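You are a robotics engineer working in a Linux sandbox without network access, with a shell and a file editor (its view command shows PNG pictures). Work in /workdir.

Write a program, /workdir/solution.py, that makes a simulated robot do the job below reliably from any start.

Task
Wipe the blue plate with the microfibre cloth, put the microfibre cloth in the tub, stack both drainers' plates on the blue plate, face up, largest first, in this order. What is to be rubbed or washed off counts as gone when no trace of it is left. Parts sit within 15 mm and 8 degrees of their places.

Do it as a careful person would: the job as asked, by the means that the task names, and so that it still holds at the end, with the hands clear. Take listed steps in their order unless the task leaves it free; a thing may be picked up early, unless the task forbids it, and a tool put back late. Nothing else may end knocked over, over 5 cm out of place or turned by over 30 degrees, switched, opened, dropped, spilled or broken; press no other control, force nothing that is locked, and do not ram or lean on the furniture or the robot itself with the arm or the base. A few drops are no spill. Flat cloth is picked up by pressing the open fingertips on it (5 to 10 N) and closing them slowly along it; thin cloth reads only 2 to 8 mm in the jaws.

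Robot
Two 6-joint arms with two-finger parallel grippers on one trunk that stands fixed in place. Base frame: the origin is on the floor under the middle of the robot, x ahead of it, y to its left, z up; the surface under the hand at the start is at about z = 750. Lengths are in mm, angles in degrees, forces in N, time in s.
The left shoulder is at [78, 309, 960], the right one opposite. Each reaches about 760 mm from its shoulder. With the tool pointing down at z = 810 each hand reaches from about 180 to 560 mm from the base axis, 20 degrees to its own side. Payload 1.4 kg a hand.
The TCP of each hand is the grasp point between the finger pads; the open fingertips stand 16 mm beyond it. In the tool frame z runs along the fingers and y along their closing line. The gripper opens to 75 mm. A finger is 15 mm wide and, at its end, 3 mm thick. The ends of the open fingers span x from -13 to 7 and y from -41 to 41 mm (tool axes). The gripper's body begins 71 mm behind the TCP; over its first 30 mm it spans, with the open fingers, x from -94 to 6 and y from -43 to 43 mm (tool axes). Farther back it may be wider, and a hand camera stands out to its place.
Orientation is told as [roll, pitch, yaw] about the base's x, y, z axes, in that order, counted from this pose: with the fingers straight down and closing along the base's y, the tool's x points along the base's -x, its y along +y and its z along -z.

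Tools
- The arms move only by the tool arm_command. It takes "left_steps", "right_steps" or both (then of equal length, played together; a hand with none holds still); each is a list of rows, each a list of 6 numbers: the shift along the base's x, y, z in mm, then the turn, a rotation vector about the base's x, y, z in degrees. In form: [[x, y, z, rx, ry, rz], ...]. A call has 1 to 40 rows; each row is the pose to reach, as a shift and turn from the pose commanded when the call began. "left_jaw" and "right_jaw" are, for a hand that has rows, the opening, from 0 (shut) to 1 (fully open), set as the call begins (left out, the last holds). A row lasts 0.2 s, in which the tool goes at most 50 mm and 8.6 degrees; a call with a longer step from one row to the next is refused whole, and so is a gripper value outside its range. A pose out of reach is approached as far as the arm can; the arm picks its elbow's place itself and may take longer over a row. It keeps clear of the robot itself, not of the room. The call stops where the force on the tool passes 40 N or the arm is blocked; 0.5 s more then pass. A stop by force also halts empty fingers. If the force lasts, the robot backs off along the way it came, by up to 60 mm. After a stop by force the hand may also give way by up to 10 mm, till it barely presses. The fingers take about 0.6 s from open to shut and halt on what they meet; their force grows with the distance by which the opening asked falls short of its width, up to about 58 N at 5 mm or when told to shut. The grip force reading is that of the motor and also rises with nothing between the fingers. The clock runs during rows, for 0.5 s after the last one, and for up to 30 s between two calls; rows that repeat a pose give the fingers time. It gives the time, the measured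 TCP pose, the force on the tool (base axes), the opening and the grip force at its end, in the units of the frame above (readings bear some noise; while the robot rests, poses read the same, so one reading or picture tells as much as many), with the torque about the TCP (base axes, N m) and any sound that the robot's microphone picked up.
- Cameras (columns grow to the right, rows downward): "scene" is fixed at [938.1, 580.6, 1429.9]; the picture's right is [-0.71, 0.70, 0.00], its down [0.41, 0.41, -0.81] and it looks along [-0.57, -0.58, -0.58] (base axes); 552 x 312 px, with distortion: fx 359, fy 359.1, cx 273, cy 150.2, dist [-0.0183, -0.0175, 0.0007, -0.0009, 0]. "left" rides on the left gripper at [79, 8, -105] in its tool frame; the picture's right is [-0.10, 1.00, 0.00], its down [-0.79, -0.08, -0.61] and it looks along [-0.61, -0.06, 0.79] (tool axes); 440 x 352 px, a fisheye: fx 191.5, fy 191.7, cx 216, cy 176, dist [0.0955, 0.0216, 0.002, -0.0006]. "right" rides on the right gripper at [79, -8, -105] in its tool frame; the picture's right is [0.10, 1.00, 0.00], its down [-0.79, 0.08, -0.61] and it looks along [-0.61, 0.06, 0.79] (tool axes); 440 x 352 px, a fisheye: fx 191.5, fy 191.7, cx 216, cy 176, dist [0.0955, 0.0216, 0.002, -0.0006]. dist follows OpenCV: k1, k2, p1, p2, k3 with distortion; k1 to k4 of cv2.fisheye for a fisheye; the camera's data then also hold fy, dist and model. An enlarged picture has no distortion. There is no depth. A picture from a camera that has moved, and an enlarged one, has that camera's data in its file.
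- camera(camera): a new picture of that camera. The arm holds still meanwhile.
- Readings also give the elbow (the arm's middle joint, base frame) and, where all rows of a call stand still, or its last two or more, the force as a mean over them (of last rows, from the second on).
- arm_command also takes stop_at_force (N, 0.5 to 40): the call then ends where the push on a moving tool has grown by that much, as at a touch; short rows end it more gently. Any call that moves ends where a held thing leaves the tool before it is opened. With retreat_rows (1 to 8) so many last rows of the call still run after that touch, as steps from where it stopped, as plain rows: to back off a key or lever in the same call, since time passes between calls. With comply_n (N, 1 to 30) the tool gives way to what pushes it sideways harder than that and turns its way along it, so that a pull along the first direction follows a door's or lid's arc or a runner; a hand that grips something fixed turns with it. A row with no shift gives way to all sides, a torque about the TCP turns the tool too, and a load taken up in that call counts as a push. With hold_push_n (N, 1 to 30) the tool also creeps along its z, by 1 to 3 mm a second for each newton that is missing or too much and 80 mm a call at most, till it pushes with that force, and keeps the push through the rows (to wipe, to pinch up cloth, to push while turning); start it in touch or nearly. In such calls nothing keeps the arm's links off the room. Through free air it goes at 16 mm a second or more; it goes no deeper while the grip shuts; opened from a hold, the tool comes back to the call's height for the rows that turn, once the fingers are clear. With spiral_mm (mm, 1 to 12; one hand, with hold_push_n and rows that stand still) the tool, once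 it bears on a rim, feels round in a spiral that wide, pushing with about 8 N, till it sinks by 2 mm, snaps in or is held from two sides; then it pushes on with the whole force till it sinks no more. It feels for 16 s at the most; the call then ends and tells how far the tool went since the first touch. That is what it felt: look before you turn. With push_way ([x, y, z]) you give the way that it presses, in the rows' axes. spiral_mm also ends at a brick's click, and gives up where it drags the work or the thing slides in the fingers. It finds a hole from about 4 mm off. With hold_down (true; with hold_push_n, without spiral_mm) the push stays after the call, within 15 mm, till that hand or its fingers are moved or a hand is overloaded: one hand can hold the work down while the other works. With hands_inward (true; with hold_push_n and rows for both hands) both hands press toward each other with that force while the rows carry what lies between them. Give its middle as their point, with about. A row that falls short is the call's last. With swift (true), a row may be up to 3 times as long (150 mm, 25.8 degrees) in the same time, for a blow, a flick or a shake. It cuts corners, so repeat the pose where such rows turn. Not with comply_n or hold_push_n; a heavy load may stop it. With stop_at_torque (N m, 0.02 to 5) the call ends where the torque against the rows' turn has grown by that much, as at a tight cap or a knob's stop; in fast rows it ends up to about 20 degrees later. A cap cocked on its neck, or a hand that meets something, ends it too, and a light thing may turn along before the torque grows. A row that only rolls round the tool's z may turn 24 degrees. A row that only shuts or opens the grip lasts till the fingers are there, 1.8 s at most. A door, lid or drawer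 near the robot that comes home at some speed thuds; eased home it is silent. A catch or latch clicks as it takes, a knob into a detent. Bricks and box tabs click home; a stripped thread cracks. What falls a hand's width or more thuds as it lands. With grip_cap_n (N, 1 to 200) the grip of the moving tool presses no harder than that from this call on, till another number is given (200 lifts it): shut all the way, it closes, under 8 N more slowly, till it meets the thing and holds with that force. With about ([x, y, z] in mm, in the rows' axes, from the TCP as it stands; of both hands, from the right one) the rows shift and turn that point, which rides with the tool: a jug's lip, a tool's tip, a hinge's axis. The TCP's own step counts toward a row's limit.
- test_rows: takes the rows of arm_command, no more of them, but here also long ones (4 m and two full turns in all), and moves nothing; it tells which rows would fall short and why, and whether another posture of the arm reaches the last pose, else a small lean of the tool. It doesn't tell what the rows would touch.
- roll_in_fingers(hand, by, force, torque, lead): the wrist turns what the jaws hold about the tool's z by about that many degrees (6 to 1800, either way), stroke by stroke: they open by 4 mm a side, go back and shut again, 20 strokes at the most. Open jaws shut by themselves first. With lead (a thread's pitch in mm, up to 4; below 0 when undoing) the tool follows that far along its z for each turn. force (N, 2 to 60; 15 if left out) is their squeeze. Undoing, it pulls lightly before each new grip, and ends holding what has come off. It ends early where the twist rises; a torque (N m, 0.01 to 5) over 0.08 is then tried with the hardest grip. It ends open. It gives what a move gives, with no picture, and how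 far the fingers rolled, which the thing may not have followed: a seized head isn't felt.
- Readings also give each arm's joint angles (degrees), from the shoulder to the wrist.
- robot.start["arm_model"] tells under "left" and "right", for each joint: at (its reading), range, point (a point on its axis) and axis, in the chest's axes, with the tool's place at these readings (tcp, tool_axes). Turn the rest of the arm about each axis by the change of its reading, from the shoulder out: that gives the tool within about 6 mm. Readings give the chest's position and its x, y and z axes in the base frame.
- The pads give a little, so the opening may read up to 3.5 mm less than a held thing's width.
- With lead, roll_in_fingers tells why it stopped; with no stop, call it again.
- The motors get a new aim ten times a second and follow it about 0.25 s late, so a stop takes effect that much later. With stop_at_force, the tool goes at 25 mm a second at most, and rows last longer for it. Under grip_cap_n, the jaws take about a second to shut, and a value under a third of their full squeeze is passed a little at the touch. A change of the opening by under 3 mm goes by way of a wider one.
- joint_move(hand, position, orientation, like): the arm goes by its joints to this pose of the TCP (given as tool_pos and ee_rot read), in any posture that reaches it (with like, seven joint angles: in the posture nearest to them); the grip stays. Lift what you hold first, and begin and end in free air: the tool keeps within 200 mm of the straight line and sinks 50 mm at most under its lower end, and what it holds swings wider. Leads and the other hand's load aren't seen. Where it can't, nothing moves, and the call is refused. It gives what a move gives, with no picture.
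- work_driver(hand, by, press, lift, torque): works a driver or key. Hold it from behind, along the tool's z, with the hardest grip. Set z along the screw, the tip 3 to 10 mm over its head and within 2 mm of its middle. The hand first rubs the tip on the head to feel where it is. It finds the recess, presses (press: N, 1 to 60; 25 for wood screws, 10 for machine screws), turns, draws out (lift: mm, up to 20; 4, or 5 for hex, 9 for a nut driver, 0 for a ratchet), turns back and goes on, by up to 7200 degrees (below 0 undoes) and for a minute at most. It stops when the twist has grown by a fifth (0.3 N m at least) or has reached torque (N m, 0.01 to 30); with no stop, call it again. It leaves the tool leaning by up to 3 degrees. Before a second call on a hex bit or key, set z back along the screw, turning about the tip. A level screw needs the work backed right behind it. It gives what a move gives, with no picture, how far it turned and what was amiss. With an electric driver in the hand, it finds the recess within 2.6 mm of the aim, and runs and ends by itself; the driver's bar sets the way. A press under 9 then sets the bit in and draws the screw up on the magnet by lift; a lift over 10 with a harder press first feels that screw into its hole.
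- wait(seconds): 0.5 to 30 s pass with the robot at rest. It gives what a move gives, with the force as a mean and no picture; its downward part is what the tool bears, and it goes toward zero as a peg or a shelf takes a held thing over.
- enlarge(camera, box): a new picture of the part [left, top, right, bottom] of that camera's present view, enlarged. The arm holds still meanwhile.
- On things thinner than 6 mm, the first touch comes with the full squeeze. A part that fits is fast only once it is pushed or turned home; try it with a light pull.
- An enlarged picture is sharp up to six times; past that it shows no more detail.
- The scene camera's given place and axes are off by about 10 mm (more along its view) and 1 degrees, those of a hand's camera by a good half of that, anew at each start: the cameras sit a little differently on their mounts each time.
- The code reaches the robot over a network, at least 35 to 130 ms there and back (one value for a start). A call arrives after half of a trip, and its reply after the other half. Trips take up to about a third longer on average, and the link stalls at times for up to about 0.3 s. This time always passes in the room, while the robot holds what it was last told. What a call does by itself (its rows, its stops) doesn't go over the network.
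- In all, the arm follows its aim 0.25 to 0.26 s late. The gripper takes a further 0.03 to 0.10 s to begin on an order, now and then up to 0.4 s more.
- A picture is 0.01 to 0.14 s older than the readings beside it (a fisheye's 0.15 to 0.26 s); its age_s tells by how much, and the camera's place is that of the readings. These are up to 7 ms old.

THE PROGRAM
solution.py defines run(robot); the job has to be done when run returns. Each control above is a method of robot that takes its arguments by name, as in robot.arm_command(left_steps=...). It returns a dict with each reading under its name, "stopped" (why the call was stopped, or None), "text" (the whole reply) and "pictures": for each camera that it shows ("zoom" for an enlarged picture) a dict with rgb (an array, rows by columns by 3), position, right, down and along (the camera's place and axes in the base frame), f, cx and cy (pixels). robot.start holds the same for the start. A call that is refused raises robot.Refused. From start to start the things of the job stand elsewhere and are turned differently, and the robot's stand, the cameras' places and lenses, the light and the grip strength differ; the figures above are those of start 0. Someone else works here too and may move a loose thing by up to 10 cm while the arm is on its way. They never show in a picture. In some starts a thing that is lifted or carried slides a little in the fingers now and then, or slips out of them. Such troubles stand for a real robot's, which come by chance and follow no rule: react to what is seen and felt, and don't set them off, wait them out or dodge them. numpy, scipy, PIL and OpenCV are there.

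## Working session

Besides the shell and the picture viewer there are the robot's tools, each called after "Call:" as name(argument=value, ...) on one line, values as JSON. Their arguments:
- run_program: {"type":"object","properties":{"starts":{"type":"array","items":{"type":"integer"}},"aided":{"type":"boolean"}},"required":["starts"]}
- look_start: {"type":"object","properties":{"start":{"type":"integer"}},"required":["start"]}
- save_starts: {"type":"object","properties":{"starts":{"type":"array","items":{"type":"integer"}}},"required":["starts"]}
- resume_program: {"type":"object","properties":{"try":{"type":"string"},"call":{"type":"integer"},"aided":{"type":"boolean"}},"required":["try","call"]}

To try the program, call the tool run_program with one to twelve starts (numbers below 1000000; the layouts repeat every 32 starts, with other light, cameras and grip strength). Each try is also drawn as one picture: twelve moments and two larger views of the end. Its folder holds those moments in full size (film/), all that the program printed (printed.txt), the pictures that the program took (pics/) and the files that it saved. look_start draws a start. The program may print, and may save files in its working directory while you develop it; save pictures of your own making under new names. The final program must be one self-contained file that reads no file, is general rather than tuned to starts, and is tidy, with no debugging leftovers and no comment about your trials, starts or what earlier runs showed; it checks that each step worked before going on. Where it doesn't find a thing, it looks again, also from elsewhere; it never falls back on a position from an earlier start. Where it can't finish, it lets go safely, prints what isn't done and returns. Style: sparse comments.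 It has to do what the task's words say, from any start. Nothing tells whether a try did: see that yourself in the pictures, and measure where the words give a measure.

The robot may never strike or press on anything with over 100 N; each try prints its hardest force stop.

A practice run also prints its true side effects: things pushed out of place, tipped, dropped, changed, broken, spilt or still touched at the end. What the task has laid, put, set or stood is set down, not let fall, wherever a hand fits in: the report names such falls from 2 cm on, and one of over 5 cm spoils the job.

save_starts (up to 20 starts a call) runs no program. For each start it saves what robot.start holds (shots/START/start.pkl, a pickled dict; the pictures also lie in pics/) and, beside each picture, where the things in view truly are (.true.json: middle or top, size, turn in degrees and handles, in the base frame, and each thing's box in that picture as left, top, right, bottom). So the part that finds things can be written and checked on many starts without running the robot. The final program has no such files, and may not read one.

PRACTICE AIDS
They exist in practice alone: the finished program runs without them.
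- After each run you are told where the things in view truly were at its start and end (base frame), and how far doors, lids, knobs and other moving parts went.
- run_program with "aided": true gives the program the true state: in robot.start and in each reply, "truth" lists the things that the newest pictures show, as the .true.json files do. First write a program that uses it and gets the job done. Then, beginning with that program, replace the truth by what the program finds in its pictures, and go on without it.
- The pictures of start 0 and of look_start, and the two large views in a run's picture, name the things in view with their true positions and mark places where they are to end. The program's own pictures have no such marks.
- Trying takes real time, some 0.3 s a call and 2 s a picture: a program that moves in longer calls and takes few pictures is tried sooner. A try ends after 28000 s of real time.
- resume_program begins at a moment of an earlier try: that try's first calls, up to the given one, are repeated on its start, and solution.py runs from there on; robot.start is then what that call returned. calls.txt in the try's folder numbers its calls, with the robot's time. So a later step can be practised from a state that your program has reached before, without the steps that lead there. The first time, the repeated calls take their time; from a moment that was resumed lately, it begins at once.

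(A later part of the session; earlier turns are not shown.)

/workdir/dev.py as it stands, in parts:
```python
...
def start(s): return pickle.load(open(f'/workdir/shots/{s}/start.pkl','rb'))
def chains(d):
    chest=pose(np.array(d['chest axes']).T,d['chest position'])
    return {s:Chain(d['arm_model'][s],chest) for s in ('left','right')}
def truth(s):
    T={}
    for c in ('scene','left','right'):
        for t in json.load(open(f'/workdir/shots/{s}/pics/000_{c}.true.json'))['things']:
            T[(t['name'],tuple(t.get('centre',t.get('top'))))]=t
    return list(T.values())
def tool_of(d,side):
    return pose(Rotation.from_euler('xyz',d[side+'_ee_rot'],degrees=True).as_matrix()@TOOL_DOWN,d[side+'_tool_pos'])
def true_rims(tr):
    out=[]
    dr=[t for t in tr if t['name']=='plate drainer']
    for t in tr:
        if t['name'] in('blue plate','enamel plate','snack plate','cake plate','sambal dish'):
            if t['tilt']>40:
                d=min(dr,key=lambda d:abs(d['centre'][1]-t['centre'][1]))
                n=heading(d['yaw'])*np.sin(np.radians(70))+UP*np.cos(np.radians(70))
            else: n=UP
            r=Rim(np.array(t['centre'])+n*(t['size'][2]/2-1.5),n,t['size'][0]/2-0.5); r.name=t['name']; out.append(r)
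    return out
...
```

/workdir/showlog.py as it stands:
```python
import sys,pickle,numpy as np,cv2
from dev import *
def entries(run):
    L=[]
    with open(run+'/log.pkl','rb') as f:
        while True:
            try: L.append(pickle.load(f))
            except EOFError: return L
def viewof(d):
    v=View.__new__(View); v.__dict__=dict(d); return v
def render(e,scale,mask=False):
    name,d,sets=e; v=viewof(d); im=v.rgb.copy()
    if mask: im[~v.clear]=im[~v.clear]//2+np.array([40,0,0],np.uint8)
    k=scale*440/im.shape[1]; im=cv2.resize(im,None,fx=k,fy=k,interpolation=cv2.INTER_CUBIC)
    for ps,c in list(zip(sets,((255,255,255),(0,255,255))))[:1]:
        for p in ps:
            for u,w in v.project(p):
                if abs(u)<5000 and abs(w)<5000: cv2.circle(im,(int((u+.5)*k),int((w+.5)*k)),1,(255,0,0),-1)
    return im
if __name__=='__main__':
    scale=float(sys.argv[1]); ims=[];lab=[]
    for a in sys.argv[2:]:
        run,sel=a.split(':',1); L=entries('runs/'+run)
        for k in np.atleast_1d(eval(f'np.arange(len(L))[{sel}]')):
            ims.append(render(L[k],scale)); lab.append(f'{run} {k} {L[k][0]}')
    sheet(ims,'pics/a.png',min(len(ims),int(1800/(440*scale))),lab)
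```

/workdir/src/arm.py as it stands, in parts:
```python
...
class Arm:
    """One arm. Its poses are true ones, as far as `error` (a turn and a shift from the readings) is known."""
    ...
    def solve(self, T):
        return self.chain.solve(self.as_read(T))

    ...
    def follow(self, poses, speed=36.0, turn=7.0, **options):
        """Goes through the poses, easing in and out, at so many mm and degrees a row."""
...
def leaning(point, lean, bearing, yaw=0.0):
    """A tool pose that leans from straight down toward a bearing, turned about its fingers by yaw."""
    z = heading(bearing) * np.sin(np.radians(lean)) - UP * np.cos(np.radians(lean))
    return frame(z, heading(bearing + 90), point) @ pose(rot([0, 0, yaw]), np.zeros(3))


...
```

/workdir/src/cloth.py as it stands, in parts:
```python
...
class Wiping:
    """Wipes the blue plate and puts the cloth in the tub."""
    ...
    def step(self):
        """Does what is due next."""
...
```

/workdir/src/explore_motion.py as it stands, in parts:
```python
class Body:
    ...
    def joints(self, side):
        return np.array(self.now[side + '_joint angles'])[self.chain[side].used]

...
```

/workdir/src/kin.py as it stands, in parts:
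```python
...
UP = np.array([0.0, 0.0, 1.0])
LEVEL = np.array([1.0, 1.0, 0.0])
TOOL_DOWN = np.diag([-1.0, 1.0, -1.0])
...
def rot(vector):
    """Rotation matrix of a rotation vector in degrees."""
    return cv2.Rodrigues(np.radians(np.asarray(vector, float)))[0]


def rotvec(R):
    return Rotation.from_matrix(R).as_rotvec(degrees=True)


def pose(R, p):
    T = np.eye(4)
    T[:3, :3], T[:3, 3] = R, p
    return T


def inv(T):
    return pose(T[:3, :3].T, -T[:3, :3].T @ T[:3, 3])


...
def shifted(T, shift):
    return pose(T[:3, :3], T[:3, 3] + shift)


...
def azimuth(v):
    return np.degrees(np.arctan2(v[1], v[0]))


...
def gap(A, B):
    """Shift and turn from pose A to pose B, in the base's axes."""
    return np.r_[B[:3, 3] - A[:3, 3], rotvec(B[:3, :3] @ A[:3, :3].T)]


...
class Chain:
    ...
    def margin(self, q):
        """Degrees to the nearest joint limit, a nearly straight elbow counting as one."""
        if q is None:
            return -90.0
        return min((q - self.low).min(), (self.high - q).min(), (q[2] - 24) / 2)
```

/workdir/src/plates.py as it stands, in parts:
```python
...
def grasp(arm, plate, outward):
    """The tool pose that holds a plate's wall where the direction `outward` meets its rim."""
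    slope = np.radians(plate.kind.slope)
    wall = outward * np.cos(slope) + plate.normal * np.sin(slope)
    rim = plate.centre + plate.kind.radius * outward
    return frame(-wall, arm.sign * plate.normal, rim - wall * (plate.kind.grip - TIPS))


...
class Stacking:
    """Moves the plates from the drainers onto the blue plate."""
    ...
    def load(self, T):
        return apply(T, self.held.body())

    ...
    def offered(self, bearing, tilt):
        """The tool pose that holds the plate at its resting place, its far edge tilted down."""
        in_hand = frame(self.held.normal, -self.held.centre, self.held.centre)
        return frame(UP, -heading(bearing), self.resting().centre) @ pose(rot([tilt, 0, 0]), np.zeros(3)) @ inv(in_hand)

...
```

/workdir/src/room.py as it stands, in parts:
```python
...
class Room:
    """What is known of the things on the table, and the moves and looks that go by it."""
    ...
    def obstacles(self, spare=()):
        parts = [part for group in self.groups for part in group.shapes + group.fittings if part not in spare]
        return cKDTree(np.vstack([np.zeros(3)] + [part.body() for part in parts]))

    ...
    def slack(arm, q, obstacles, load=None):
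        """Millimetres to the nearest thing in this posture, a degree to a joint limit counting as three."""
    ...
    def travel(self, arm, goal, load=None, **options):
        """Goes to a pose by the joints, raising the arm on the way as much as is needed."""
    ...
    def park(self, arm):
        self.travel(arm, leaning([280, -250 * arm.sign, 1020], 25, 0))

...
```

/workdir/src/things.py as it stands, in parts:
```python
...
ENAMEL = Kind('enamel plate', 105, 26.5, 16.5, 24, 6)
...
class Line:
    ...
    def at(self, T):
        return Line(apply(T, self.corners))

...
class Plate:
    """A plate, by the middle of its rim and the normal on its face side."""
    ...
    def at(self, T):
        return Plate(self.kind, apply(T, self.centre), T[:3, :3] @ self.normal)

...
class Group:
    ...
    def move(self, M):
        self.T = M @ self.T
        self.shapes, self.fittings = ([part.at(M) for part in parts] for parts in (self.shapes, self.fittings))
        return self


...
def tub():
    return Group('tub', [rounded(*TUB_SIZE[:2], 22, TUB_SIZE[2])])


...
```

```bash
cd /workdir && cat > mock.py <<'E'
import os; os.environ['PARTS']='kin cam fit things arm room cloth plates'
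from dev import *
import dev
class Mock:
    class Refused(Exception): pass
    def __init__(s,d):
        s.start=d; s.ch=chains(d); s.T={k:tool_of(d,k) for k in s.ch}; s.t=0; s.op={'left':75,'right':75}; s.worst=[]; s.tag=''
    def arm_command(s,**o):
        out={'stopped':None}
        for k in s.ch:
            if k+'_steps' in o:
                T0=s.T[k]; prev=np.zeros(6)
                for r in np.array(o[k+'_steps']):
                    assert np.linalg.norm(r[:3]-prev[:3])<=50 and np.linalg.norm(rotvec(rot(r[3:])@rot(prev[3:]).T))<=8.6; prev=r
                    T=pose(rot(r[3:])@T0[:3,:3],T0[:3,3]+r[:3]); q=s.ch[k].solve(T)
                    arm=[a for a in s.room.arms if a.side==k][0]
                    sl=s.room.slack(arm,q,s.room.obstacles(s.spare()),s.load())
                    s.worst.append((sl,s.tag,k,s.ch[k].margin(q)))
                s.T[k]=T; s.t+=0.2*len(o[k+'_steps'])+0.5
                if k+'_jaw' in o: s.op[k]=max(2.5,o[k+'_jaw']*75)
                qq=np.zeros(7); qq[s.ch[k].used]=q
                out.update({k+'_tool_pos':T[:3,3],k+'_ee_rot':Rotation.from_matrix(T[:3,:3]@TOOL_DOWN.T).as_euler('xyz',degrees=True),k+'_joint angles':qq,k+'_opening':s.op[k]})
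        return out
def tagged(cls,name):
    f=getattr(cls,name)
    def g(self,*a,**k):
        old=M.tag; M.tag=old+'/'+name+(self.room.racks[a[0]].shapes[0].kind.name[:3] if name=='pick' else self.held.kind.name[:3] if name=='place' else '')
        try: return f(self,*a,**k)
        finally: M.tag=old
    setattr(cls,name,g)
for n in('take','wipe','aside','lay','in_tub'): tagged(Wiping,n)
for n in('pick','lift','place'): tagged(Stacking,n)
for n in('park','travel'): tagged(Room,n)
Arm.look=lambda s:None; Arm.calibrate=lambda s:True
Room.sight=lambda s,arm,g,**k:np.ones(len(g.shapes))
Stacking.sight_held=lambda *a:None; Wiping.specks=lambda *a:0
_ap=Stacking.approach
def ap(s,arm):
    r=_ap(s,arm); INFO.append('%s%s%d/%d'%(arm.side[0],s.held.kind.name[:2],abs(r[0]),r[1])); return r
Stacking.approach=ap
_st=Wiping.stance
def st(s,arm,*a):
    r=_st(s,arm,*a); k='%s%s%.0f/%.0f'%(arm.side[0],M.tag.split('/')[-1],np.degrees(np.arccos(-r[2,2])),azimuth(-r[:3,0]))
    if M.tag and k not in INFO: INFO.append(k)
    return r
Wiping.stance=st
def one(s,cloth=True,plates=True,move={}):
    global M,INFO
    d=start(s); tr=truth(s); M=Mock(d); room=Room(M); M.room=room; INFO=[]
    b=np.array([t for t in tr if t['name']=='blue plate'][0]['centre'])*LEVEL+UP*750
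    room.stack.move(pose(np.eye(3),b+move.get('blue',0))); room.tub.move(pose(np.eye(3),b+[145,240,0]+move.get('tub',0)))
    for a in room.arms:
        t=[t for t in tr if t['name']=='plate drainer' and t['yaw']*a.sign>0][0]
        room.racks[a].move(pose(rot(UP*t['yaw']),np.r_[t['centre'][:2],750]))
    room.groups=[room.stack,room.tub,*room.racks.values()]
    W,S=Wiping(room),Stacking(room); c0=b+[137,-231,28]+move.get('cloth',0); last=[c0]
    M.spare=lambda:room.stack.shapes+room.tub.shapes+([room.racks[S.arm].shapes[0]] if M.tag.startswith('/pick') and not S.held and 'travel' not in M.tag else [])
    M.load=lambda:(S.load if S.held and 'travel' in M.tag else None)
    def patch(s,v,h):
        if W.spot is not None: last[0]=W.spot*LEVEL+h*UP
        return last[0][None],np.ones(1)
    Room.cloth_patch=patch
    for a in room.arms: a.follow([shifted(a.T,UP*max(0,990-a.T[2,3])),leaning([280,-170*a.sign,1020],25,0)])
    M.worst=[]; t0=time.time()
    try:
        while cloth and not W.stowed:
            W.step()
            if W.spot is not None: last[0]=W.spot
        tc=M.t
        room.park(room.arms[1])
        while plates and any(r.shapes for r in room.racks.values()): S.step()
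    except Trouble as e: print('TROUBLE',e,M.tag); import traceback; print([f.name for f in traceback.extract_tb(e.__traceback__) if f.name!='g'])
    w={}
    for sl,tag,k,m in M.worst: w[k[0]+tag]=min(w.get(k[0]+tag,(99,0)),(round(sl),round(m)))
    print(s,b[:2],'t%.0f cpu%.0f'%(M.t,time.time()-t0),' '.join(INFO),sorted([(v,k) for k,v in w.items() if v[0]<12])[:6])
if __name__=='__main__':
    Stacking.check=lambda *a:''; dev.print=lambda *a:None
    for s in eval(sys.argv[1]): one(s)
E
python3 mock.py "[0,2,9,14,16,24,27,30,33,18]" 2>&1 | tail -30
```

```text
0 [490. -40.] t297 cpu6 rtake25/3 rwipe25/31 rlay15/31 ltake25/-38 llay35/20 len10/2 ren45/5 rsn35/2 lsn25/2 lsn25/2 lca25/2 rca35/2 rsa35/2 lsa35/2 []
2 [440.  10.] t295 cpu6 rtake15/9 rwipe20/39 rlay10/39 ltake5/-37 llay20/15 len15/8 ren20/8 rsn40/2 lsn20/2 lsn30/2 lca20/2 rca35/2 rsa35/2 lsa35/2 []
9 [490.  60.] t297 cpu5 rtake35/-17 rwipe35/40 rlay25/40 ltake10/-29 llay30/10 len25/11 ren15/2 rsn35/2 lsn25/2 lsn25/2 lca30/2 rca35/2 rsa35/2 lsa35/2 [((9, 3), 'l/placeena')]
14 [490.  60.] t295 cpu5 rtake30/-7 rwipe35/40 rlay25/40 ltake10/-29 llay35/40 len30/11 ren15/2 rsn35/2 lsn30/2 lsn30/2 lca30/2 rca35/2 rsa35/2 lsa35/2 []
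16 [490. -90.] t297 cpu6 rtake25/-12 rtake25/-2 rwipe15/26 rlay10/26 ltake30/-42 llay45/35 len20/2 ren40/5 rsn35/2 lsn30/2 lsn30/2 lca30/2 rca35/2 rsa35/2 lsa35/2 []
24 [440.  60.] t298 cpu6 rtake20/-6 rwipe30/43 rlay20/43 ltake5/-32 llay20/10 len10/11 ren20/5 rsn35/2 lsn10/2 lsn10/2 lca10/2 rca35/2 rsa35/2 lsa35/2 [((8, 3), 'l/placeena')]
27 [490. -90.] t297 cpu6 rtake25/-12 rwipe15/26 rlay10/26 ltake30/-42 llay45/35 len20/2 ren40/5 rsn35/2 lsn30/2 lsn30/2 lca30/2 rca35/2 rsa35/2 lsa35/2 []
30 [440. -90.] t276 cpu5 rtake15/-2 rwipe5/29 rlay55/41 len20/2 ren45/8 rsn40/2 lsn30/2 lsn30/2 lca30/2 rca40/2 rsa35/2 lsa35/2 []
33 [440. -40.] t294 cpu5 rtake15/3 rwipe15/34 rlay5/34 ltake15/-42 llay20/-1 len20/8 ren45/8 rsn40/2 lsn30/2 lsn30/2 lca30/2 rca40/2 rsa35/2 lsa35/2 []
18 [490.  10.] t299 cpu6 rtake30/-12 rwipe30/36 rlay20/36 ltake15/-34 llay30/5 len10/5 ren15/5 rsn35/2 lsn25/2 lsn25/2 lca30/2 rca35/2 rsa35/2 lsa35/2 []
```

Call:
run_program(starts=[0,9,16,24], aided=true)

```text
start 0: the program ran to its end; ended at 293 s after 206 calls; force stops 0; side effects: none; picture: runs/010_start0/film.png
truly, at the start (base frame, mm): microfibre cloth middle [627.0, -271.0, 767.0], its own corners [[518.0, -238.0, 756.0], [626.0, -274.0, 753.0], [676.0, -313.0, 753.0], [629.0, -275.0, 791.0]], 31% lying open; blue plate middle [490.0, -40.0, 765.0], turned -90.0 degrees; cloth tub top [635.0, 200.0, 754.0], turned -90.0 degrees; enamel plate middle [405.0, 363.0, 848.0], turned -61.0 degrees; enamel plate middle [389.0, -452.0, 848.0], turned 114.0 degrees; snack plate middle [408.0, 311.0, 833.0], turned -61.0 degrees; snack plate middle [411.0, 267.0, 833.0], turned -61.0 degrees; snack plate middle [390.0, -400.0, 833.0], turned 114.0 degrees; cake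 plate middle [414.0, 216.0, 819.0], turned -61.0 degrees; cake plate middle [391.0, -349.0, 819.0], turned 114.0 degrees; sambal dish middle [418.0, 166.0, 803.0], turned -61.0 degrees; sambal dish middle [392.0, -299.0, 803.0], turned 114.0 degrees; plate drainer middle [391.0, -349.0, 828.0], turned 89.0 degrees; plate drainer middle [411.0, 259.0, 828.0], turned -86.0 degrees
truly, at the end (base frame, mm): microfibre cloth middle [627.0, -271.0, 767.0], its own corners [[518.0, -238.0, 756.0], [626.0, -274.0, 753.0], [676.0, -313.0, 753.0], [629.0, -275.0, 791.0]], 31% lying open; blue plate middle [490.0, -40.0, 765.0], turned -90.0 degrees; cloth tub top [635.0, 200.0, 754.0], turned -90.0 degrees; enamel plate middle [484.0, -36.0, 772.0], turned -25.0 degrees; enamel plate middle [481.0, -39.0, 778.0], turned 65.0 degrees; snack plate middle [474.0, -39.0, 788.0], turned -37.0 degrees; snack plate middle [472.0, -38.0, 794.0], turned -38.0 degrees; snack plate middle [477.0, -40.0, 782.0], turned 60.0 degrees; cake plate middle [469.0, -40.0, 798.0], turned -33.0 degrees; cake plate middle [466.0, -41.0, 805.0], turned 54.0 degrees; sambal dish middle [454.0, -32.0, 817.0], turned -38.0 degrees; sambal dish middle [454.0, -33.0, 811.0], turned 48.0 degrees; plate drainer middle [412.0, 263.0, 828.0], turned -86.0 degrees; plate drainer middle [391.0, -349.0, 828.0], turned 89.0 degrees; tub middle [635.0, 200.0, 772.0], turned -90.0 degrees
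check True
check True
check True
check True
check True
check True
check True
check True
check True

start 9: the program ran to its end; ended at 304 s after 222 calls; force stops 0; side effects: none; picture: runs/010_start9/film.png
truly, at the start (base frame, mm): microfibre cloth middle [627.0, -171.0, 767.0], its own corners [[518.0, -138.0, 756.0], [626.0, -174.0, 753.0], [676.0, -213.0, 753.0], [629.0, -175.0, 791.0]], 31% lying open; blue plate middle [490.0, 60.0, 765.0], turned -90.0 degrees; cloth tub top [635.0, 300.0, 754.0], turned -90.0 degrees; enamel plate middle [396.0, 466.0, 848.0], turned -64.0 degrees; enamel plate middle [427.0, -346.0, 848.0], turned 109.0 degrees; snack plate middle [397.0, 414.0, 833.0], turned -64.0 degrees; snack plate middle [397.0, 370.0, 833.0], turned -64.0 degrees; snack plate middle [433.0, -295.0, 833.0], turned 109.0 degrees; cake plate middle [398.0, 318.0, 819.0], turned -64.0 degrees; cake plate middle [438.0, -244.0, 819.0], turned 109.0 degrees; sambal dish middle [398.0, 268.0, 803.0], turned -65.0 degrees; sambal dish middle [443.0, -194.0, 803.0], turned 109.0 degrees; checked towel middle [394.0, -548.0, 777.0], its own corners [[384.0, -530.0, 751.0], [414.0, -643.0, 773.0], [366.0, -554.0, 800.0], [413.0, -418.0, 751.0]], 17% lying open; plate drainer middle [397.0, 362.0, 828.0], turned -89.0 degrees; plate drainer middle [438.0, -243.0, 828.0], turned 84.0 degrees
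truly, at the end (base frame, mm): microfibre cloth middle [627.0, -171.0, 767.0], its own corners [[523.0, -140.0, 753.0], [626.0, -174.0, 753.0], [676.0, -213.0, 752.0], [629.0, -175.0, 791.0]], 31% lying open; blue plate middle [490.0, 60.0, 765.0], turned -90.0 degrees; cloth tub top [635.0, 300.0, 754.0], turned -90.0 degrees; enamel plate middle [485.0, 58.0, 772.0], turned -10.0 degrees; enamel plate middle [475.0, 52.0, 781.0], turned 44.0 degrees; snack plate middle [470.0, 54.0, 791.0], turned -33.0 degrees; snack plate middle [467.0, 55.0, 798.0], turned -40.0 degrees; snack plate middle [472.0, 53.0, 785.0], turned 54.0 degrees; cake plate middle [463.0, 53.0, 802.0], turned -34.0 degrees; cake plate middle [462.0, 52.0, 808.0], turned 52.0 degrees; sambal dish middle [458.0, 60.0, 820.0], turned -41.0 degrees; sambal dish middle [460.0, 60.0, 814.0], turned 53.0 degrees; plate drainer middle [397.0, 365.0, 828.0], turned -89.0 degrees; plate drainer middle [440.0, -247.0, 828.0], turned 82.0 degrees; checked towel middle [394.0, -548.0, 777.0], its own corners [[384.0, -530.0, 751.0], [414.0, -643.0, 773.0], [366.0, -554.0, 800.0], [413.0, -418.0, 751.0]], 17% lying open; tub middle [635.0, 300.0, 772.0], turned -90.0 degrees
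check True
check True
check True
check True
check True
check True
check True
check True
check True

start 16: the program ran to its end; ended at 297 s after 213 calls; force stops 0; side effects: none; picture: runs/010_start16/film.png
truly, at the start (base frame, mm): microfibre cloth middle [627.0, -321.0, 767.0], its own corners [[518.0, -288.0, 756.0], [626.0, -324.0, 753.0], [676.0, -363.0, 753.0], [629.0, -325.0, 791.0]], 31% lying open; blue plate middle [490.0, -90.0, 765.0], turned -90.0 degrees; cloth tub top [635.0, 150.0, 754.0], turned -90.0 degrees; enamel plate middle [440.0, 313.0, 848.0], turned -65.0 degrees; enamel plate middle [428.0, -502.0, 848.0], turned 120.0 degrees; snack plate middle [440.0, 261.0, 833.0], turned -65.0 degrees; snack plate middle [440.0, 217.0, 833.0], turned -65.0 degrees; snack plate middle [423.0, -450.0, 833.0], turned 120.0 degrees; cake plate middle [440.0, 166.0, 819.0], turned -65.0 degrees; cake plate middle [419.0, -399.0, 819.0], turned 120.0 degrees; sambal dish middle [440.0, 116.0, 803.0], turned -65.0 degrees; sambal dish middle [414.0, -349.0, 803.0], turned 120.0 degrees; plate drainer middle [419.0, -398.0, 828.0], turned 95.0 degrees; plate drainer middle [440.0, 209.0, 828.0], turned -90.0 degrees; hanging loop middle [667.0, -389.0, 753.0]
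truly, at the end (base frame, mm): microfibre cloth middle [627.0, -321.0, 767.0], its own corners [[518.0, -288.0, 756.0], [626.0, -324.0, 753.0], [676.0, -363.0, 753.0], [629.0, -325.0, 791.0]], 31% lying open; blue plate middle [490.0, -90.0, 765.0], turned -90.0 degrees; cloth tub top [635.0, 150.0, 754.0], turned -90.0 degrees; enamel plate middle [488.0, -91.0, 772.0], turned -31.0 degrees; enamel plate middle [485.0, -93.0, 778.0], turned 68.0 degrees; snack plate middle [478.0, -91.0, 788.0], turned -41.0 degrees; snack plate middle [475.0, -91.0, 794.0], turned -43.0 degrees; snack plate middle [481.0, -92.0, 782.0], turned 60.0 degrees; cake plate middle [471.0, -94.0, 798.0], turned -37.0 degrees; cake plate middle [468.0, -94.0, 805.0], turned 56.0 degrees; sambal dish middle [457.0, -83.0, 817.0], turned -35.0 degrees; sambal dish middle [458.0, -85.0, 811.0], turned 56.0 degrees; plate drainer middle [441.0, 213.0, 828.0], turned -89.0 degrees; plate drainer middle [420.0, -400.0, 828.0], turned 95.0 degrees
check True
check True
check True
check True
check True
check True
check True
check True
check False

start 24: the program ran to its end; ended at 358 s after 227 calls; force stops 0; side effects: none; picture: runs/010_start24/film.png
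truly, at the start (base frame, mm): microfibre cloth middle [577.0, -171.0, 767.0], its own corners [[468.0, -138.0, 756.0], [576.0, -174.0, 753.0], [626.0, -213.0, 753.0], [579.0, -175.0, 791.0]], 31% lying open; blue plate middle [440.0, 60.0, 765.0], turned -90.0 degrees; cloth tub top [585.0, 300.0, 754.0], turned -90.0 degrees; enamel plate middle [369.0, 466.0, 848.0], turned -63.0 degrees; enamel plate middle [387.0, -348.0, 848.0], turned 113.0 degrees; snack plate middle [371.0, 414.0, 833.0], turned -63.0 degrees; snack plate middle [373.0, 370.0, 833.0], turned -63.0 degrees; snack plate middle [389.0, -296.0, 833.0], turned 113.0 degrees; cake plate middle [374.0, 319.0, 819.0], turned -63.0 degrees; cake plate middle [391.0, -244.0, 819.0], turned 113.0 degrees; sambal dish middle [376.0, 269.0, 803.0], turned -63.0 degrees; sambal dish middle [392.0, -194.0, 803.0], turned 113.0 degrees; checked towel middle [344.0, -548.0, 777.0], its own corners [[334.0, -530.0, 751.0], [364.0, -643.0, 773.0], [316.0, -554.0, 800.0], [363.0, -418.0, 751.0]], 17% lying open; plate drainer middle [373.0, 362.0, 828.0], turned -88.0 degrees; plate drainer middle [391.0, -244.0, 828.0], turned 88.0 degrees; tub middle [585.0, 300.0, 772.0], turned -90.0 degrees
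truly, at the end (base frame, mm): microfibre cloth middle [577.0, -171.0, 767.0], its own corners [[468.0, -138.0, 756.0], [576.0, -174.0, 753.0], [626.0, -213.0, 753.0], [579.0, -175.0, 791.0]], 31% lying open; blue plate middle [440.0, 60.0, 765.0], turned -90.0 degrees; cloth tub top [585.0, 300.0, 754.0], turned -90.0 degrees; enamel plate middle [435.0, 58.0, 772.0], turned -19.0 degrees; enamel plate middle [413.0, 50.0, 785.0], turned 49.0 degrees; snack plate middle [424.0, 76.0, 797.0], turned -13.0 degrees; snack plate middle [428.0, 76.0, 802.0], turned -14.0 degrees; snack plate middle [409.0, 54.0, 789.0], turned 70.0 degrees; cake plate middle [420.0, 74.0, 807.0], turned -10.0 degrees; cake plate middle [421.0, 71.0, 813.0], turned 57.0 degrees; sambal dish middle [423.0, 70.0, 825.0], turned -34.0 degrees; sambal dish middle [423.0, 72.0, 819.0], turned 57.0 degrees; plate drainer middle [391.0, -246.0, 828.0], turned 88.0 degrees; plate drainer middle [374.0, 366.0, 828.0], turned -87.0 degrees; checked towel middle [344.0, -548.0, 777.0], its own corners [[334.0, -530.0, 751.0], [364.0, -643.0, 773.0], [316.0, -554.0, 800.0], [363.0, -418.0, 751.0]], 17% lying open; tub middle [585.0, 300.0, 772.0], turned -90.0 degrees
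check True
check True
check True
check True
check True
check True
check True
check True
check True
```

```bash
cd /workdir && sed -n '/> pick/,$p' runs/010_start24/trace.txt | cut -c1-190 | head -105
```

```text
   8.1 c8   > pick left
  10.5 c9    l n9 jaw22  [ 325.  421. 1017.] lag [-0.  2.  1.] op 21.6 F [-2. -2. -1.] T:ename [-71. 406. 848.] tilt 70 
  10.5 c10   fit#7 pick 0.69 [0.9 0.8 0.8 0.6 0.5] x [ 1.5  0.8  0.1 -0.6  1.3 -0.2 -0.3  0.5 -0.4] 
  12.8 c11   l n5   [334. 482. 987.] lag [-1. -1. -5.] op 21.6 F [1. 1. 3.] T:ename [-71. 406. 848.] tilt 70 
  12.8 c12   fit#8 pick 0.71 [0.9 0.8 0.4 0.6 0.9] x [ 0.2  0.6 -0.3 -0.3  0.3 -0.4 -0.1  0.1 -0.2] 
  14.6 c13   l n3   [334. 482. 970.] lag [ 1. -1. -0.] op 21.6 F [-1. -1.  2.] T:ename [-71. 406. 848.] tilt 70 
  15.3 c14   l n1   [335. 482. 969.] lag [ 1. -1.  1.] op 21.6 F [-1. -0.  1.] T:ename [-71. 406. 848.] tilt 70 
  16.1 c15   l n1   [335. 481. 969.] lag [0. 0. 1.] op 21.6 F [-2.  1. -1.] T:ename [-71. 406. 848.] tilt 70 
  17.6 c16   l n4   [342. 481. 940.] lag [ 1. -1.  1.] op 21.6 F [-4. -1. -0.] T:ename [-71. 406. 848.] tilt 70 
  19.2 c17   l n4 jaw0  [342. 480. 940.] lag [0. 2. 0.] op 2.7 F [-0. -1.  0.] T:ename [-71. 406. 848.] tilt 70 
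  19.2 c17   > lift left  
  21.8 c18    l n10   [ 303.  544. 1118.] lag [ 1.  0. 10.] op 2.7 F [ 1. -1. -3.] T:ename [ -72.  476. 1042.] tilt 69 
  21.8 c18  > place left
  21.8 c19   > sight_held left  
  21.8 c19    fit#9 place/sight_held 0.85 [0.9] x [ 0.2 -0.2 -0.1 -0.2 -0.  -0.6] 
  21.8 c19    < sight_held centre [ -1.9 -31.8  91.5] slope 17.3 pivot -1.1 depth 24.2
  21.8 c19   > approach left
  21.8 c19    < approach (-10, 11)
  28.9 c20   l n28   [341.  76. 883.] lag [ 4. -5.  8.] op 2.7 F [1. 2. 1.] T:ename [ -2.  13. 840.] tilt 16 
  28.9 c21   > sight_held left  
  28.9 c21    fit#10 place/sight_held 0.85 [0.9] x [-0.1 -0.1 -0.  -0.1 -0.  -0.1] 
  28.9 c21    < sight_held centre [ -2.7 -31.6  91.5] slope 17.1 pivot -1.6 depth 24.2
  28.9 c21   fit#11 place 0.73 [0.8] x [-0.7 -0.3 -0.  -1.1 -0.3  1.1 -0.5 -0.1 -0. ] 
  30.6 c22   l n3   [347.  70. 854.] lag [-3.  0. -4.] op 2.7 F [-0. -1.  4.] T:ename [  0.   0. 826.] tilt 10 
  30.6 c23   > sight_held left  
  30.6 c23    fit#12 place/sight_held 0.85 [0.9] x [-0.   0.  -0.1  0.  -0.   0. ] 
  30.6 c23    < sight_held centre [ -2.7 -31.5  91.5] slope 17.1 pivot -1.6 depth 24.2
  30.6 c23   fit#13 place 0.77 [0.8] x [-0.4  0.3  0.2 -0.3  0.   0.1 -0.1  0.   0. ] 
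  32.3 c24   l n4   [342.  71. 823.] lag [ 2. -0.  4.] op 2.7 F [-1.  0.  2.] T:ename [ -7.   0. 794.] tilt 11 
  33.3 c25   l n2   [342.  72. 816.] lag [ 2. -1.  1.] op 2.7 F [-1. -0.  4.] T:ename [ -8.  -1. 786.] tilt 11 
  34.7 c26   l n3 jaw13  [344.  70. 820.] lag [-2.  2. -5.] op 12.7 F [-2.  0. -2.] T:ename [ -6.  -2. 785.] tilt 12 
  36.2 c27   l n5   [347.  66. 799.] lag [-3.  4. -8.] op 12.7 F [-1. -0.  2.] T:ename [ -1.  -4. 777.] tilt 5 
  38.0 c28   l n6   [315.  74. 811.] lag [-2. -1.  3.] op 12.7 F [ 2.  0. -4.] T:ename [ -4.  -2. 772.] tilt 0 
  39.6 c29   l n5   [302.  77. 891.] lag [-1.  1. -3.] op 12.7 F [ 4.  1. -5.] T:ename [ -4.  -2. 772.] tilt 0 
  39.6 c29  > check left
  39.6 c30   fit#14 check 0.93 [0.9 1. ] x [-0.3  0.5  0.1 -0.1  0.1  0.6 -0.   0.  -0. ] 
  39.6 c30   < check True top-under [-3.1 -1.9  7. ] n [0.1 0.1] top z 786.4 T:ename [ -4.  -2. 772.] tilt 0
  39.6 c30  > park left
  43.8 c31   l n16   [ 282.  247. 1026.] lag [-2.  3. -6.] op 12.7 F [ 2. -2.  3.] T:ename [ -4.  -2. 772.] tilt 0 
  43.8 c31  > pick right
  45.2 c32   r n4 jaw22  [ 338. -310. 1017.] lag [ 1. -1. -0.] op 21.8 F [-6.  2. -6.] T:ename [ -53. -408.  848.] tilt 70 
  45.2 c33   fit#15 pick 0.70 [0.8 0.8 0.7 0.5] x [ 0.5 -0.6 -0.1  0.2 -0.8  0.3  0.1 -0.3  0.3] 
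  47.3 c34   r n5   [ 347. -369.  985.] lag [-1. -1. -5.] op 21.8 F [ 1. -0.  3.] T:ename [ -53. -408.  848.] tilt 70 
  47.3 c35   fit#16 pick 0.62 [0.8 0.6 0.5 0.7] x [-0.3 -0.7 -0.1  0.6  0.2 -0.6  0.3  0.1  0.1] 
  47.3 c35   fit#17 pick 0.64 [0.8 0.7 0.5 0.7] x [-0.1 -0.2  0.   0.   0.  -0.5  0.1  0.   0. ] WIDE
  49.6 c36   r n3   [ 349. -370.  967.] lag [-0.  1.  1.] op 21.8 F [1. 0. 2.] T:ename [ -53. -408.  848.] tilt 70 
  50.4 c37   r n1   [ 349. -370.  968.] lag [-0.  1.  1.] op 21.8 F [ 1. -0.  1.] T:ename [ -53. -408.  848.] tilt 70 
  51.8 c38   r n4   [ 357. -367.  943.] lag [-1. -1. -4.] op 21.8 F [-1. -0.  2.] T:ename [ -53. -408.  848.] tilt 70 
  52.6 c39   r n1   [ 356. -367.  939.] lag [ 0. -1.  1.] op 21.8 F [-0. -1.  3.] T:ename [ -53. -408.  848.] tilt 70 
  54.2 c40   r n4 jaw0  [ 356. -366.  938.] lag [-0. -0.  1.] op 2.7 F [ 1. -1.  3.] T:ename [ -53. -408.  848.] tilt 70 
  54.2 c40   > lift right  
  56.8 c41    r n10   [ 319. -434. 1115.] lag [ 2.  2. 15.] op 2.7 F [-1.  2. -6.] T:ename [ -68. -482. 1034.] tilt 69 
  56.8 c41  > place right
  56.8 c42   > sight_held right  
  56.8 c42    fit#18 place/sight_held 0.80 [0.9] x [-0.  -0.1  0.3 -0.2 -0.1  0.7] 
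  56.8 c42    < sight_held centre [-1.6 30.9 91.9] slope 16.6 pivot -0.9 depth 24.1
  56.8 c42   > approach right
  56.8 c42    < approach (20, 5)
  63.5 c43   r n29   [343.  16. 873.] lag [1. 3. 3.] op 2.7 F [-0.  1.  4.] T:ename [ -6. -14. 845.] tilt 9 
  63.5 c44   > sight_held right  
  63.5 c44    fit#19 place/sight_held 0.85 [0.9] x [ 0.   0.1 -0.2 -0.1  0.   0.1] 
  63.5 c44    < sight_held centre [-0.9 30.9 91.8] slope 16.6 pivot -0.6 depth 24.2
  63.5 c44   fit#20 place 0.73 [0.7 0.8] x [ 0.4  0.   0.3 -0.1  0.3  0.8 -0.   0.1  0. ] 
  65.3 c45   r n4   [340.  15. 833.] lag [3. 4. 2.] op 2.7 F [-1. -1.  3.] T:ename [ -9.  -7. 811.] tilt 5 
  65.3 c46   > sight_held right  
  65.3 c46    fit#21 place/sight_held 0.85 [0.9] x [ 0.   0.   0.1  0.  -0.  -0.1] 
  65.3 c46    < sight_held centre [-0.9 30.7 91.9] slope 16.5 pivot -0.5 depth 24.1
  65.3 c46   fit#22 place 0.83 [0.9 0.9] x [-0.2  0.  -0.2  0.2 -0.1  0.2  0.1 -0.1 -0. ] 
  66.9 c47   r n3   [343.  20. 814.] lag [ 1. -0.  0.] op 2.7 F [-2. -0.  2.] T:ename [ -7.  -2. 794.] tilt 5 
  67.8 c48   r n3   [343.  20. 811.] lag [ 1. -1. -8.] op 2.7 F [-3.  1.  2.] T:ename [ -6.  -1. 791.] tilt 5  right hand out of reach, approached as far as the arm can: row 2 (row 2: the ar
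  69.2 c49   r n3 jaw13  [345.  23. 816.] lag [-2. -3. -5.] op 12.7 F [-3. -1.  2.] T:ename [ -3.   1. 788.] tilt 7 
  70.0 c50   r n4   [345.  23. 816.] lag [ -1.  -4. -17.] op 12.7 F [-2. -0.  3.] T:ename [ -3.   1. 788.] tilt 7  right hand out of reach, approached as far as the arm can: row 1 (row 1: th
  71.8 c51   r n6   [316.  10. 825.] lag [-4.  1.  3.] op 12.7 F [ 2.  0. -4.] T:ename [ -4.  -2. 772.] tilt 0 
  73.4 c52   r n5   [304.   9. 912.] lag [ -2.  -4. -12.] op 12.6 F [ 4.  2. -3.] T:ename [ -4.  -2. 772.] tilt 0 
  73.4 c52  > check right
  73.4 c53   fit#23 check 0.55 [0.5 0.5 0.7] x [-0.3  0.6 -0.4  0.6 -0.3  0.3  0.3 -0.1  0. ] 
  73.4 c53   fit#24 check 0.62 [0.7 0.3 0.7] x [ 0.2  0.5 -0.   0.  -0.   0.6  0.  -0.   0. ] WIDE
  73.4 c53   < check True top-under [-5.7  1.1  6.1] n [ 1.4 -0.7] top z 792.8 T:ename [ -4.  -2. 772.] tilt 0
  73.4 c53  > pick right
  78.1 c54   r n16 jaw22  [ 350. -248.  985.] lag [ 0. -0.  2.] op 21.6 F [-3.  1. -4.] T:snack [ -51. -356.  833.] tilt 70 
  78.1 c55   fit#25 pick 0.78 [0.9 0.8 0.7] x [-0.1  0.4  0.  -0.2  0.3 -0.1 -0.1  0.1 -0.1] 
  80.1 c56   r n5   [ 354. -309.  954.] lag [ 0. -1. -6.] op 21.6 F [2. 2. 2.] T:snack [ -51. -356.  833.] tilt 70 
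  80.1 c57   fit#26 pick 0.65 [0.8 0.8 0.4] x [ 0.  -0.5 -0.1  0.4  0.1 -0.2  0.2  0.1 -0. ] 
  80.1 c57   fit#27 pick 0.65 [0.8 0.8 0.4] x [ 0.  -0.3 -0.   0.   0.  -0.2  0.   0.  -0. ] WIDE
  82.0 c58   r n3   [ 357. -311.  941.] lag [ 0.  0. -4.] op 21.6 F [0. 1. 2.] T:snack [ -51. -356.  833.] tilt 70 
  82.8 c59   r n1   [ 357. -311.  934.] lag [-0.  0.  2.] op 21.6 F [-2. -1.  0.] T:snack [ -51. -356.  833.] tilt 70 
  83.6 c60   r n1   [ 357. -311.  934.] lag [-0.  0.  2.] op 21.6 F [0. 1. 0.] T:snack [ -51. -356.  833.] tilt 70 
  84.4 c61   r n1   [ 357. -311.  934.] lag [-0.  0.  2.] op 21.6 F [ 2.  0. -0.] T:snack [ -51. -356.  833.] tilt 70 
  85.8 c62   r n4   [ 363. -314.  916.] lag [-0. -0. -6.] op 21.6 F [-0.  1.  1.] T:snack [ -51. -356.  833.] tilt 70 
  86.6 c63   r n1   [ 363. -315.  909.] lag [0. 0. 1.] op 21.6 F [0. 1. 3.] T:snack [ -51. -356.  833.] tilt 70 
  88.2 c64   r n4 jaw0  [ 363. -315.  908.] lag [0. 1. 1.] op 2.7 F [1. 2. 2.] T:snack [ -50. -356.  833.] tilt 70 
  88.2 c64   > lift right  
  90.6 c65    r n9   [ 350. -374. 1077.] lag [ 2. -1.  5.] op 2.7 F [-6.  3. -6.] T:snack [ -59. -415. 1003.] tilt 69 
  90.6 c65  > place right
  90.6 c66   > sight_held right  
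  90.6 c66    fit#28 place/sight_held 0.79 [0.9] x [-0.1 -0.1  0.4 -0.3 -0.1  0.7] 
  90.6 c66    < sight_held centre [-2.  38.5 72.6] slope 25.4 pivot -1.4 depth 21.8
  90.6 c66   > approach right
  90.6 c66    < approach (35, 2)
  96.3 c67   r n24   [363.   2. 862.] lag [1. 4. 5.] op 2.7 F [-1. -2.  3.] T:snack [ -4. -13. 847.] tilt 4 
  96.3 c68   > sight_held right  
  96.3 c68    fit#29 place/sight_held 0.85 [0.9] x [-0.2  0.1 -0.1  0.3  0.1 -0.6] 
  96.3 c68    < sight_held centre [-1.4 38.6 72.9] slope 25.8 pivot -1.0 depth 21.5
  96.3 c68   fit#30 place 0.42 [0.3 0.  0.5] x [ 0.4  0.4  0.2 -0.8  0.   0.3 -0.3  0.  -0. ] 
  96.3 c68   fit#31 place 0.42 [0.3 0.  0.5] x [-0.1 -0.1  0.  -0.   0.   0.6 -0.2  0.   0.1] WIDE
```

```bash
cd /workdir && grep -h "out of reach\|clear of" runs/010_*/trace.txt | sed 's/T:.*tilt//' | cut -c1-330 | head -8; grep -c "out of reach" runs/010_*/trace.txt; for s in 0 16; do echo == $s; awk '/> place/{p=1} /> pick|> park/{p=0} p' runs/010_start$s/trace.txt | grep -v "sight_held\|fit#\|> approach\|> check\|> place" | sed 's/ F \[[^]]*\]//; s/^ *[0-9.]* c[0-9]* *//' | awk 'NR>=21 && NR<=40 || NR>=71' | cut -c1-130; done | head -64
```

```text
  36.5 c27   l n6   [374.   4. 798.] lag [-10.   0.  11.] op 12.7 F [ 2.  0. -4.]  1  left hand out of reach, approached as far as the arm can: row 5 (row 5: the arm would meet the robot's body; short by 5.0 mm and 0.0 degrees)
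  67.8 c48   r n3   [343.  20. 811.] lag [ 1. -1. -8.] op 2.7 F [-3.  1.  2.]  5  right hand out of reach, approached as far as the arm can: row 2 (row 2: the arm would meet the robot's body; short by 4.0 mm and 0.0 degrees)
  70.0 c50   r n4   [345.  23. 816.] lag [ -1.  -4. -17.] op 12.7 F [-2. -0.  3.]  7  right hand out of reach, approached as far as the arm can: row 1 (row 1: the arm would meet the robot's body; short by 3.0 mm and 0.0 degrees)
  35.0 c25   l n3 jaw13  [393.  72. 793.] lag [ 0. -1.  2.] op 12.5 F [ 0. -0. -1.]  3  left hand out of reach, approached as far as the arm can: row 1 (row 1: the arm can't take that pose from this posture; short by 0.0 mm and 4.0 degrees)
runs/010_start0/trace.txt:1
runs/010_start16/trace.txt:0
runs/010_start24/trace.txt:2
runs/010_start9/trace.txt:1
== 0
< approach (40, 2)
r n26   [419. -88. 865.] lag [-3.  6.  3.] op 2.9 T:snack [-10. -13. 850.] tilt 5 
r n4   [413. -83. 824.] lag [4. 1. 1.] op 2.9 T:snack [-14.  -1. 813.] tilt 3 
r n2   [413. -80. 810.] lag [ 2. -2.  1.] op 2.9 T:snack [-12.   1. 802.] tilt 2 
r n3   [415. -81. 801.] lag [ 0. -0. -1.] op 2.9 T:snack [-11.   1. 793.] tilt 2 
r n3 jaw13  [415. -80. 801.] lag [ 0. -1. -0.] op 12.9 T:snack [-10.   1. 785.] tilt 4 
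r n1   [416. -80. 803.] lag [-1. -1. -2.] op 12.9 T:snack [ -9.   2. 787.] tilt 5 
r n6   [395. -98. 818.] lag [-4. -2.  1.] op 12.9 T:snack [-13.  -1. 783.] tilt 0 
r n5   [ 386. -107.  900.] lag [-2.  0. -5.] op 12.9 T:snack [-13.  -1. 783.] tilt 0 
< check True top-under [-4.6 -2.3  1.1] n [0.3 0.2] top z 792.8 T:snack [-13.  -1. 783.] tilt 0
< approach (-30, 2)
l n24   [403.  13. 875.] lag [ 0. -3. -2.] op 2.6 T:snack [-79. 308. 833.] tilt 70 
l n4   [401.  10. 829.] lag [ 2. -0.  2.] op 2.6 T:snack [-79. 308. 833.] tilt 70 
l n3   [400.  10. 814.] lag [3. 0. 3.] op 2.6 T:snack [-79. 308. 833.] tilt 70 
l n3   [402.  10. 806.] lag [ 1.  0. -1.] op 2.6 T:snack [-79. 308. 833.] tilt 70 
l n3 jaw13  [404.   9. 808.] lag [-2.  1. -2.] op 12.6 T:snack [-79. 308. 833.] tilt 70 
l n1   [404.   8. 810.] lag [-2.  2. -4.] op 12.6 T:snack [-79. 308. 833.] tilt 70 
l n6   [381.  25. 823.] lag [-4. -0.  3.] op 12.6 T:snack [-79. 308. 833.] tilt 70 
l n5   [370.  31. 904.] lag [-0.  1. -5.] op 12.6 T:snack [-79. 308. 833.] tilt 70 
< check True top-under [-3.6  2.2  5.9] n [ 0.3 -0.2] top z 798.5 T:snack [-79. 308. 833.] tilt 70
< approach (35, 2)
r n33   [424. -64. 902.] lag [ -2.   1. -10.] op 2.3 T:samba [-23.  -7. 893.] tilt 2 
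r n5   [422. -63. 847.] lag [-0.  1.  3.] op 2.3 T:samba [-25.  -1. 837.] tilt 4 
r n3   [422. -61. 832.] lag [ 1. -1. -1.] op 2.3 T:samba [-24.   1. 823.] tilt 2 
r n3   [422. -62. 820.] lag [ 1. -0.  0.] op 2.3 T:samba [-24.   0. 812.] tilt 2 
r n3 jaw13  [423. -61. 823.] lag [-1. -1. -3.] op 13.4 T:samba [-24.   0. 811.] tilt 0 
r n2   [422. -61. 823.] lag [ 1. -1.  4.] op 13.4 T:samba [-24.   0. 811.] tilt 0 
r n5   [401. -76. 838.] lag [-2.  0. -0.] op 13.4 T:samba [-24.  -1. 811.] tilt 0 
r n5   [386. -86. 909.] lag [4. 3. 6.] op 13.4 T:samba [-24.  -1. 811.] tilt 0 
< check True top-under [-1.2  0.1  5. ] n [0.2 0.4] top z 817.1 T:samba [-24.  -1. 811.] tilt 0
< approach (-35, 2)
l n24   [426.   7. 908.] lag [ -5.  -6. -11.] op 2.5 T:samba [-17.   7. 898.] tilt 2 
l n5   [420.  -0. 855.] lag [ 1.  1. -0.] op 2.5 T:samba [-24.   0. 845.] tilt 2 
l n2   [420.  -0. 842.] lag [0. 1. 0.] op 2.5 T:samba [-24.  -1. 833.] tilt 2 
l n3   [419.   1. 831.] lag [1. 0. 1.] op 2.5 T:samba [-24.   0. 822.] tilt 2 
l n3 jaw13  [421.  -0. 834.] lag [-2.  1. -3.] op 12.5 T:samba [-23.  -1. 818.] tilt 3 
l n1   [421.   0. 833.] lag [-1.  0.  0.] op 12.5 T:samba [-23.   0. 818.] tilt 2 
l n5   [398.  16. 839.] lag [ 1. -0.  8.] op 12.5 T:samba [-36.   8. 817.] tilt 1 
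l n5   [385.  26. 914.] lag [ 3. -2.  2.] op 12.5 T:samba [-36.   8. 817.] tilt 0 
< check True top-under [-9.6  5.8  5.4] n [-0.2  0.2] top z 822.2 T:samba [-36.   8. 817.] tilt 0
== 16
< approach (35, 2)
r n23   [ 413. -146.  861.] lag [1. 5. 3.] op 2.4 T:snack [ -9. -14. 851.] tilt 4 
r n4   [ 413. -140.  825.] lag [ 0. -0. -2.] op 2.4 T:snack [ -7.  -7. 819.] tilt 2 
r n3   [ 412. -140.  811.] lag [ 2. -0.  1.] op 2.4 T:snack [-10.  -6. 802.] tilt 3 
r n3   [ 413. -140.  800.] lag [ 1. -0.  0.] op 2.4 T:snack [ -9.  -5. 792.] tilt 3 
r n3 jaw13  [ 415. -139.  803.] lag [-2. -1. -2.] op 12.6 T:snack [ -6.  -3. 786.] tilt 5 
r n1   [ 415. -139.  803.] lag [-1. -1. -2.] op 12.6 T:snack [ -6.  -3. 786.] tilt 5 
r n6   [ 392. -157.  820.] lag [-3. -2. -0.] op 12.6 T:snack [ -9.  -4. 783.] tilt 0 
r n5   [ 378. -164.  895.] lag [ 4. -1.  2.] op 12.6 T:snack [ -9.  -4. 783.] tilt 0 
< check True top-under [-3.9 -0.8  1.2] n [0.7 0.5] top z 791.1 T:snack [ -9.  -4. 783.] tilt 0
< approach (-35, 2)
l n24   [411. -41. 873.] lag [-1. -5. -2.] op 2.8 T:snack [-49. 309. 833.] tilt 70 
l n4   [406. -45. 826.] lag [ 4. -1.  3.] op 2.8 T:snack [-49. 309. 833.] tilt 70 
l n2   [407. -46. 813.] lag [3. 0. 2.] op 2.8 T:snack [-49. 309. 833.] tilt 70 
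l n3   [410. -46. 806.] lag [ 0.  0. -2.] op 2.8 T:snack [-49. 309. 833.] tilt 70 
l n3 jaw13  [411. -46. 807.] lag [-1.  0. -1.] op 12.9 T:snack [-49. 309. 833.] tilt 70 
l n1   [412. -48. 808.] lag [-2.  2. -4.] op 12.9 T:snack [-49. 309. 833.] tilt 70 
l n6   [389. -31. 822.] lag [-4.  2.  3.] op 12.6 T:snack [-49. 309. 833.] tilt 70 
l n5   [381. -24. 904.] lag [-3.  1. -5.] op 12.6 T:snack [-49. 309. 833.] tilt 70 
< check True top-under [-4.4  3.1  6.3] n [0.5 0.3] top z 797.3 T:snack [-49. 309. 833.] tilt 70
< approach (35, 2)
r n22   [ 425. -130.  892.] lag [-2.  5. -1.] op 2.4 T:samba [-17. -12. 881.] tilt 3 
```

```bash
cd /workdir && grep -h "< sight_held" runs/010_start0/trace.txt | awk 'NR%3==0' | cut -c15-120; grep -h "fit#.*check" runs/010_start16/trace.txt | cut -c1-110; python3 showlog.py 1.0 "010_start24:[14,22,24]" "010_start16:[-1]" "010_start0:[-8,-2,-1]" "010_start9:[-1]"
cat > src/e6.py <<'E'

import pickle
def run(robot):
    room=Room(robot); S=Stacking(room); room.groups=[room.stack]; out=[]; rng=np.random.default_rng(0)
    for arm in room.arms:
        kind=ENAMEL; pl=Plate(kind,[0,0,0],UP); S.held=pl.at(inv(grasp(arm,pl,np.array([-1.,0,0]))))
        room.stack.move(pose(np.eye(3),[480,0,750])@inv(room.stack.T))
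        T0=shifted(S.offered(35*arm.sign,18),UP*150); room.travel(arm,T0)
        n=0
        while n<110:
            room.stack.move(pose(np.eye(3),[rng.uniform(330,480),rng.uniform(-130,130),750+rng.uniform(0,120)])@inv(room.stack.T))
            T=S.offered(rng.uniform(-20,60)*arm.sign,rng.uniform(2,25)); q=arm.solve(T)
            if arm.chain.margin(q)<3: continue
            n+=1; r=robot.test_rows(**{arm.side+'_steps':[gap(arm.T,T).tolist()]})
            out.append((arm.side,T,q,r['text']))
        room.park(arm)
    pickle.dump(out,open('probe.pkl','wb'))
E
cd src && cat kin.py cam.py fit.py things.py arm.py room.py cloth.py plates.py e6.py > ../solution.py
```

```text
< sight_held centre [ -0.9 -31.3  91.4] slope 16.8 pivot -0.5 depth 24.5
< sight_held centre [ 2.  37.2 89.4] slope 20.6 pivot 1.2 depth 24.2
< sight_held centre [ 1.3 38.6 72.8] slope 26.1 pivot 0.9 depth 21.7
< sight_held centre [ -0.8 -37.9  73.4] slope 25.7 pivot -0.6 depth 21.4
< sight_held centre [ -1.3 -37.5  73.7] slope 25.5 pivot -0.9 depth 21.3
< sight_held centre [ -1.5 -29.2  62.4] slope 23.7 pivot -1.3 depth 19.1
< sight_held centre [-0.1 29.1 61.8] slope 23.1 pivot -0.1 depth 19.7
< sight_held centre [ 0.4 25.7 48.8] slope 28.2 pivot 0.4 depth 15.8
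< sight_held centre [ -1.1 -25.2  48.9] slope 27.4 pivot -1.1 depth 16.0
  39.4 c32   fit#14 check 0.94 [0.9 1. ] x [ 0.1  0.4 -0.  -0.1 -0.   0.2 -0.  -0.  -0. ] 
  76.6 c58   fit#23 check 0.90 [0.9 0.  1. ] x [ 0.1  0.3 -0.1  0.4  0.1  0.5  0.2  0.1  0. ] 
 107.3 c80   fit#31 check 0.94 [0.9 0.  1.  1. ] x [ 0.2 -0.2 -0.1  0.1 -0.  -0.4  0.1 -0.  -0. ] 
 138.0 c101  fit#39 check 0.93 [0.9 0.8 0.9 0.  1. ] x [ 0.  -0.  -0.2 -0.2  0.1 -0.  -0.1  0.1 -0.2] 
 168.4 c123  fit#47 check 0.88 [0.9 0.8 0.9 0.5 0.6 0.9] x [ 0.2  0.1 -0.1 -0.1  0.1  0.2 -0.1  0.1 -0.1] 
 197.9 c144  fit#55 check 0.91 [0.9 0.8 0.9 0.6 0.6 0.9 1. ] x [ 0.1 -0.  -0.1 -0.2  0.1 -0.  -0.1  0.  -0.1] 
 229.3 c165  fit#63 check 0.89 [0.9 0.  0.9 0.6 0.7 0.9 0.8 0.9] x [-0.2  0.  -0.1  0.1 -0.1  0.   0.  -0.   0
 258.4 c185  fit#71 check 0.91 [0.9 0.  0.9 0.6 0.  0.9 0.8 0.9 1. ] x [-0.1 -0.1 -0.1 -0.  -0.1 -0.1 -0.  -0.
 292.4 c209  fit#79 check 0.82 [0.9 0.8 0.9 0.  0.  0.9 0.8 0.7 0.3 0.9] x [-0.  -0.1 -0.  -0.   0.1 -0.1 -0. 
```

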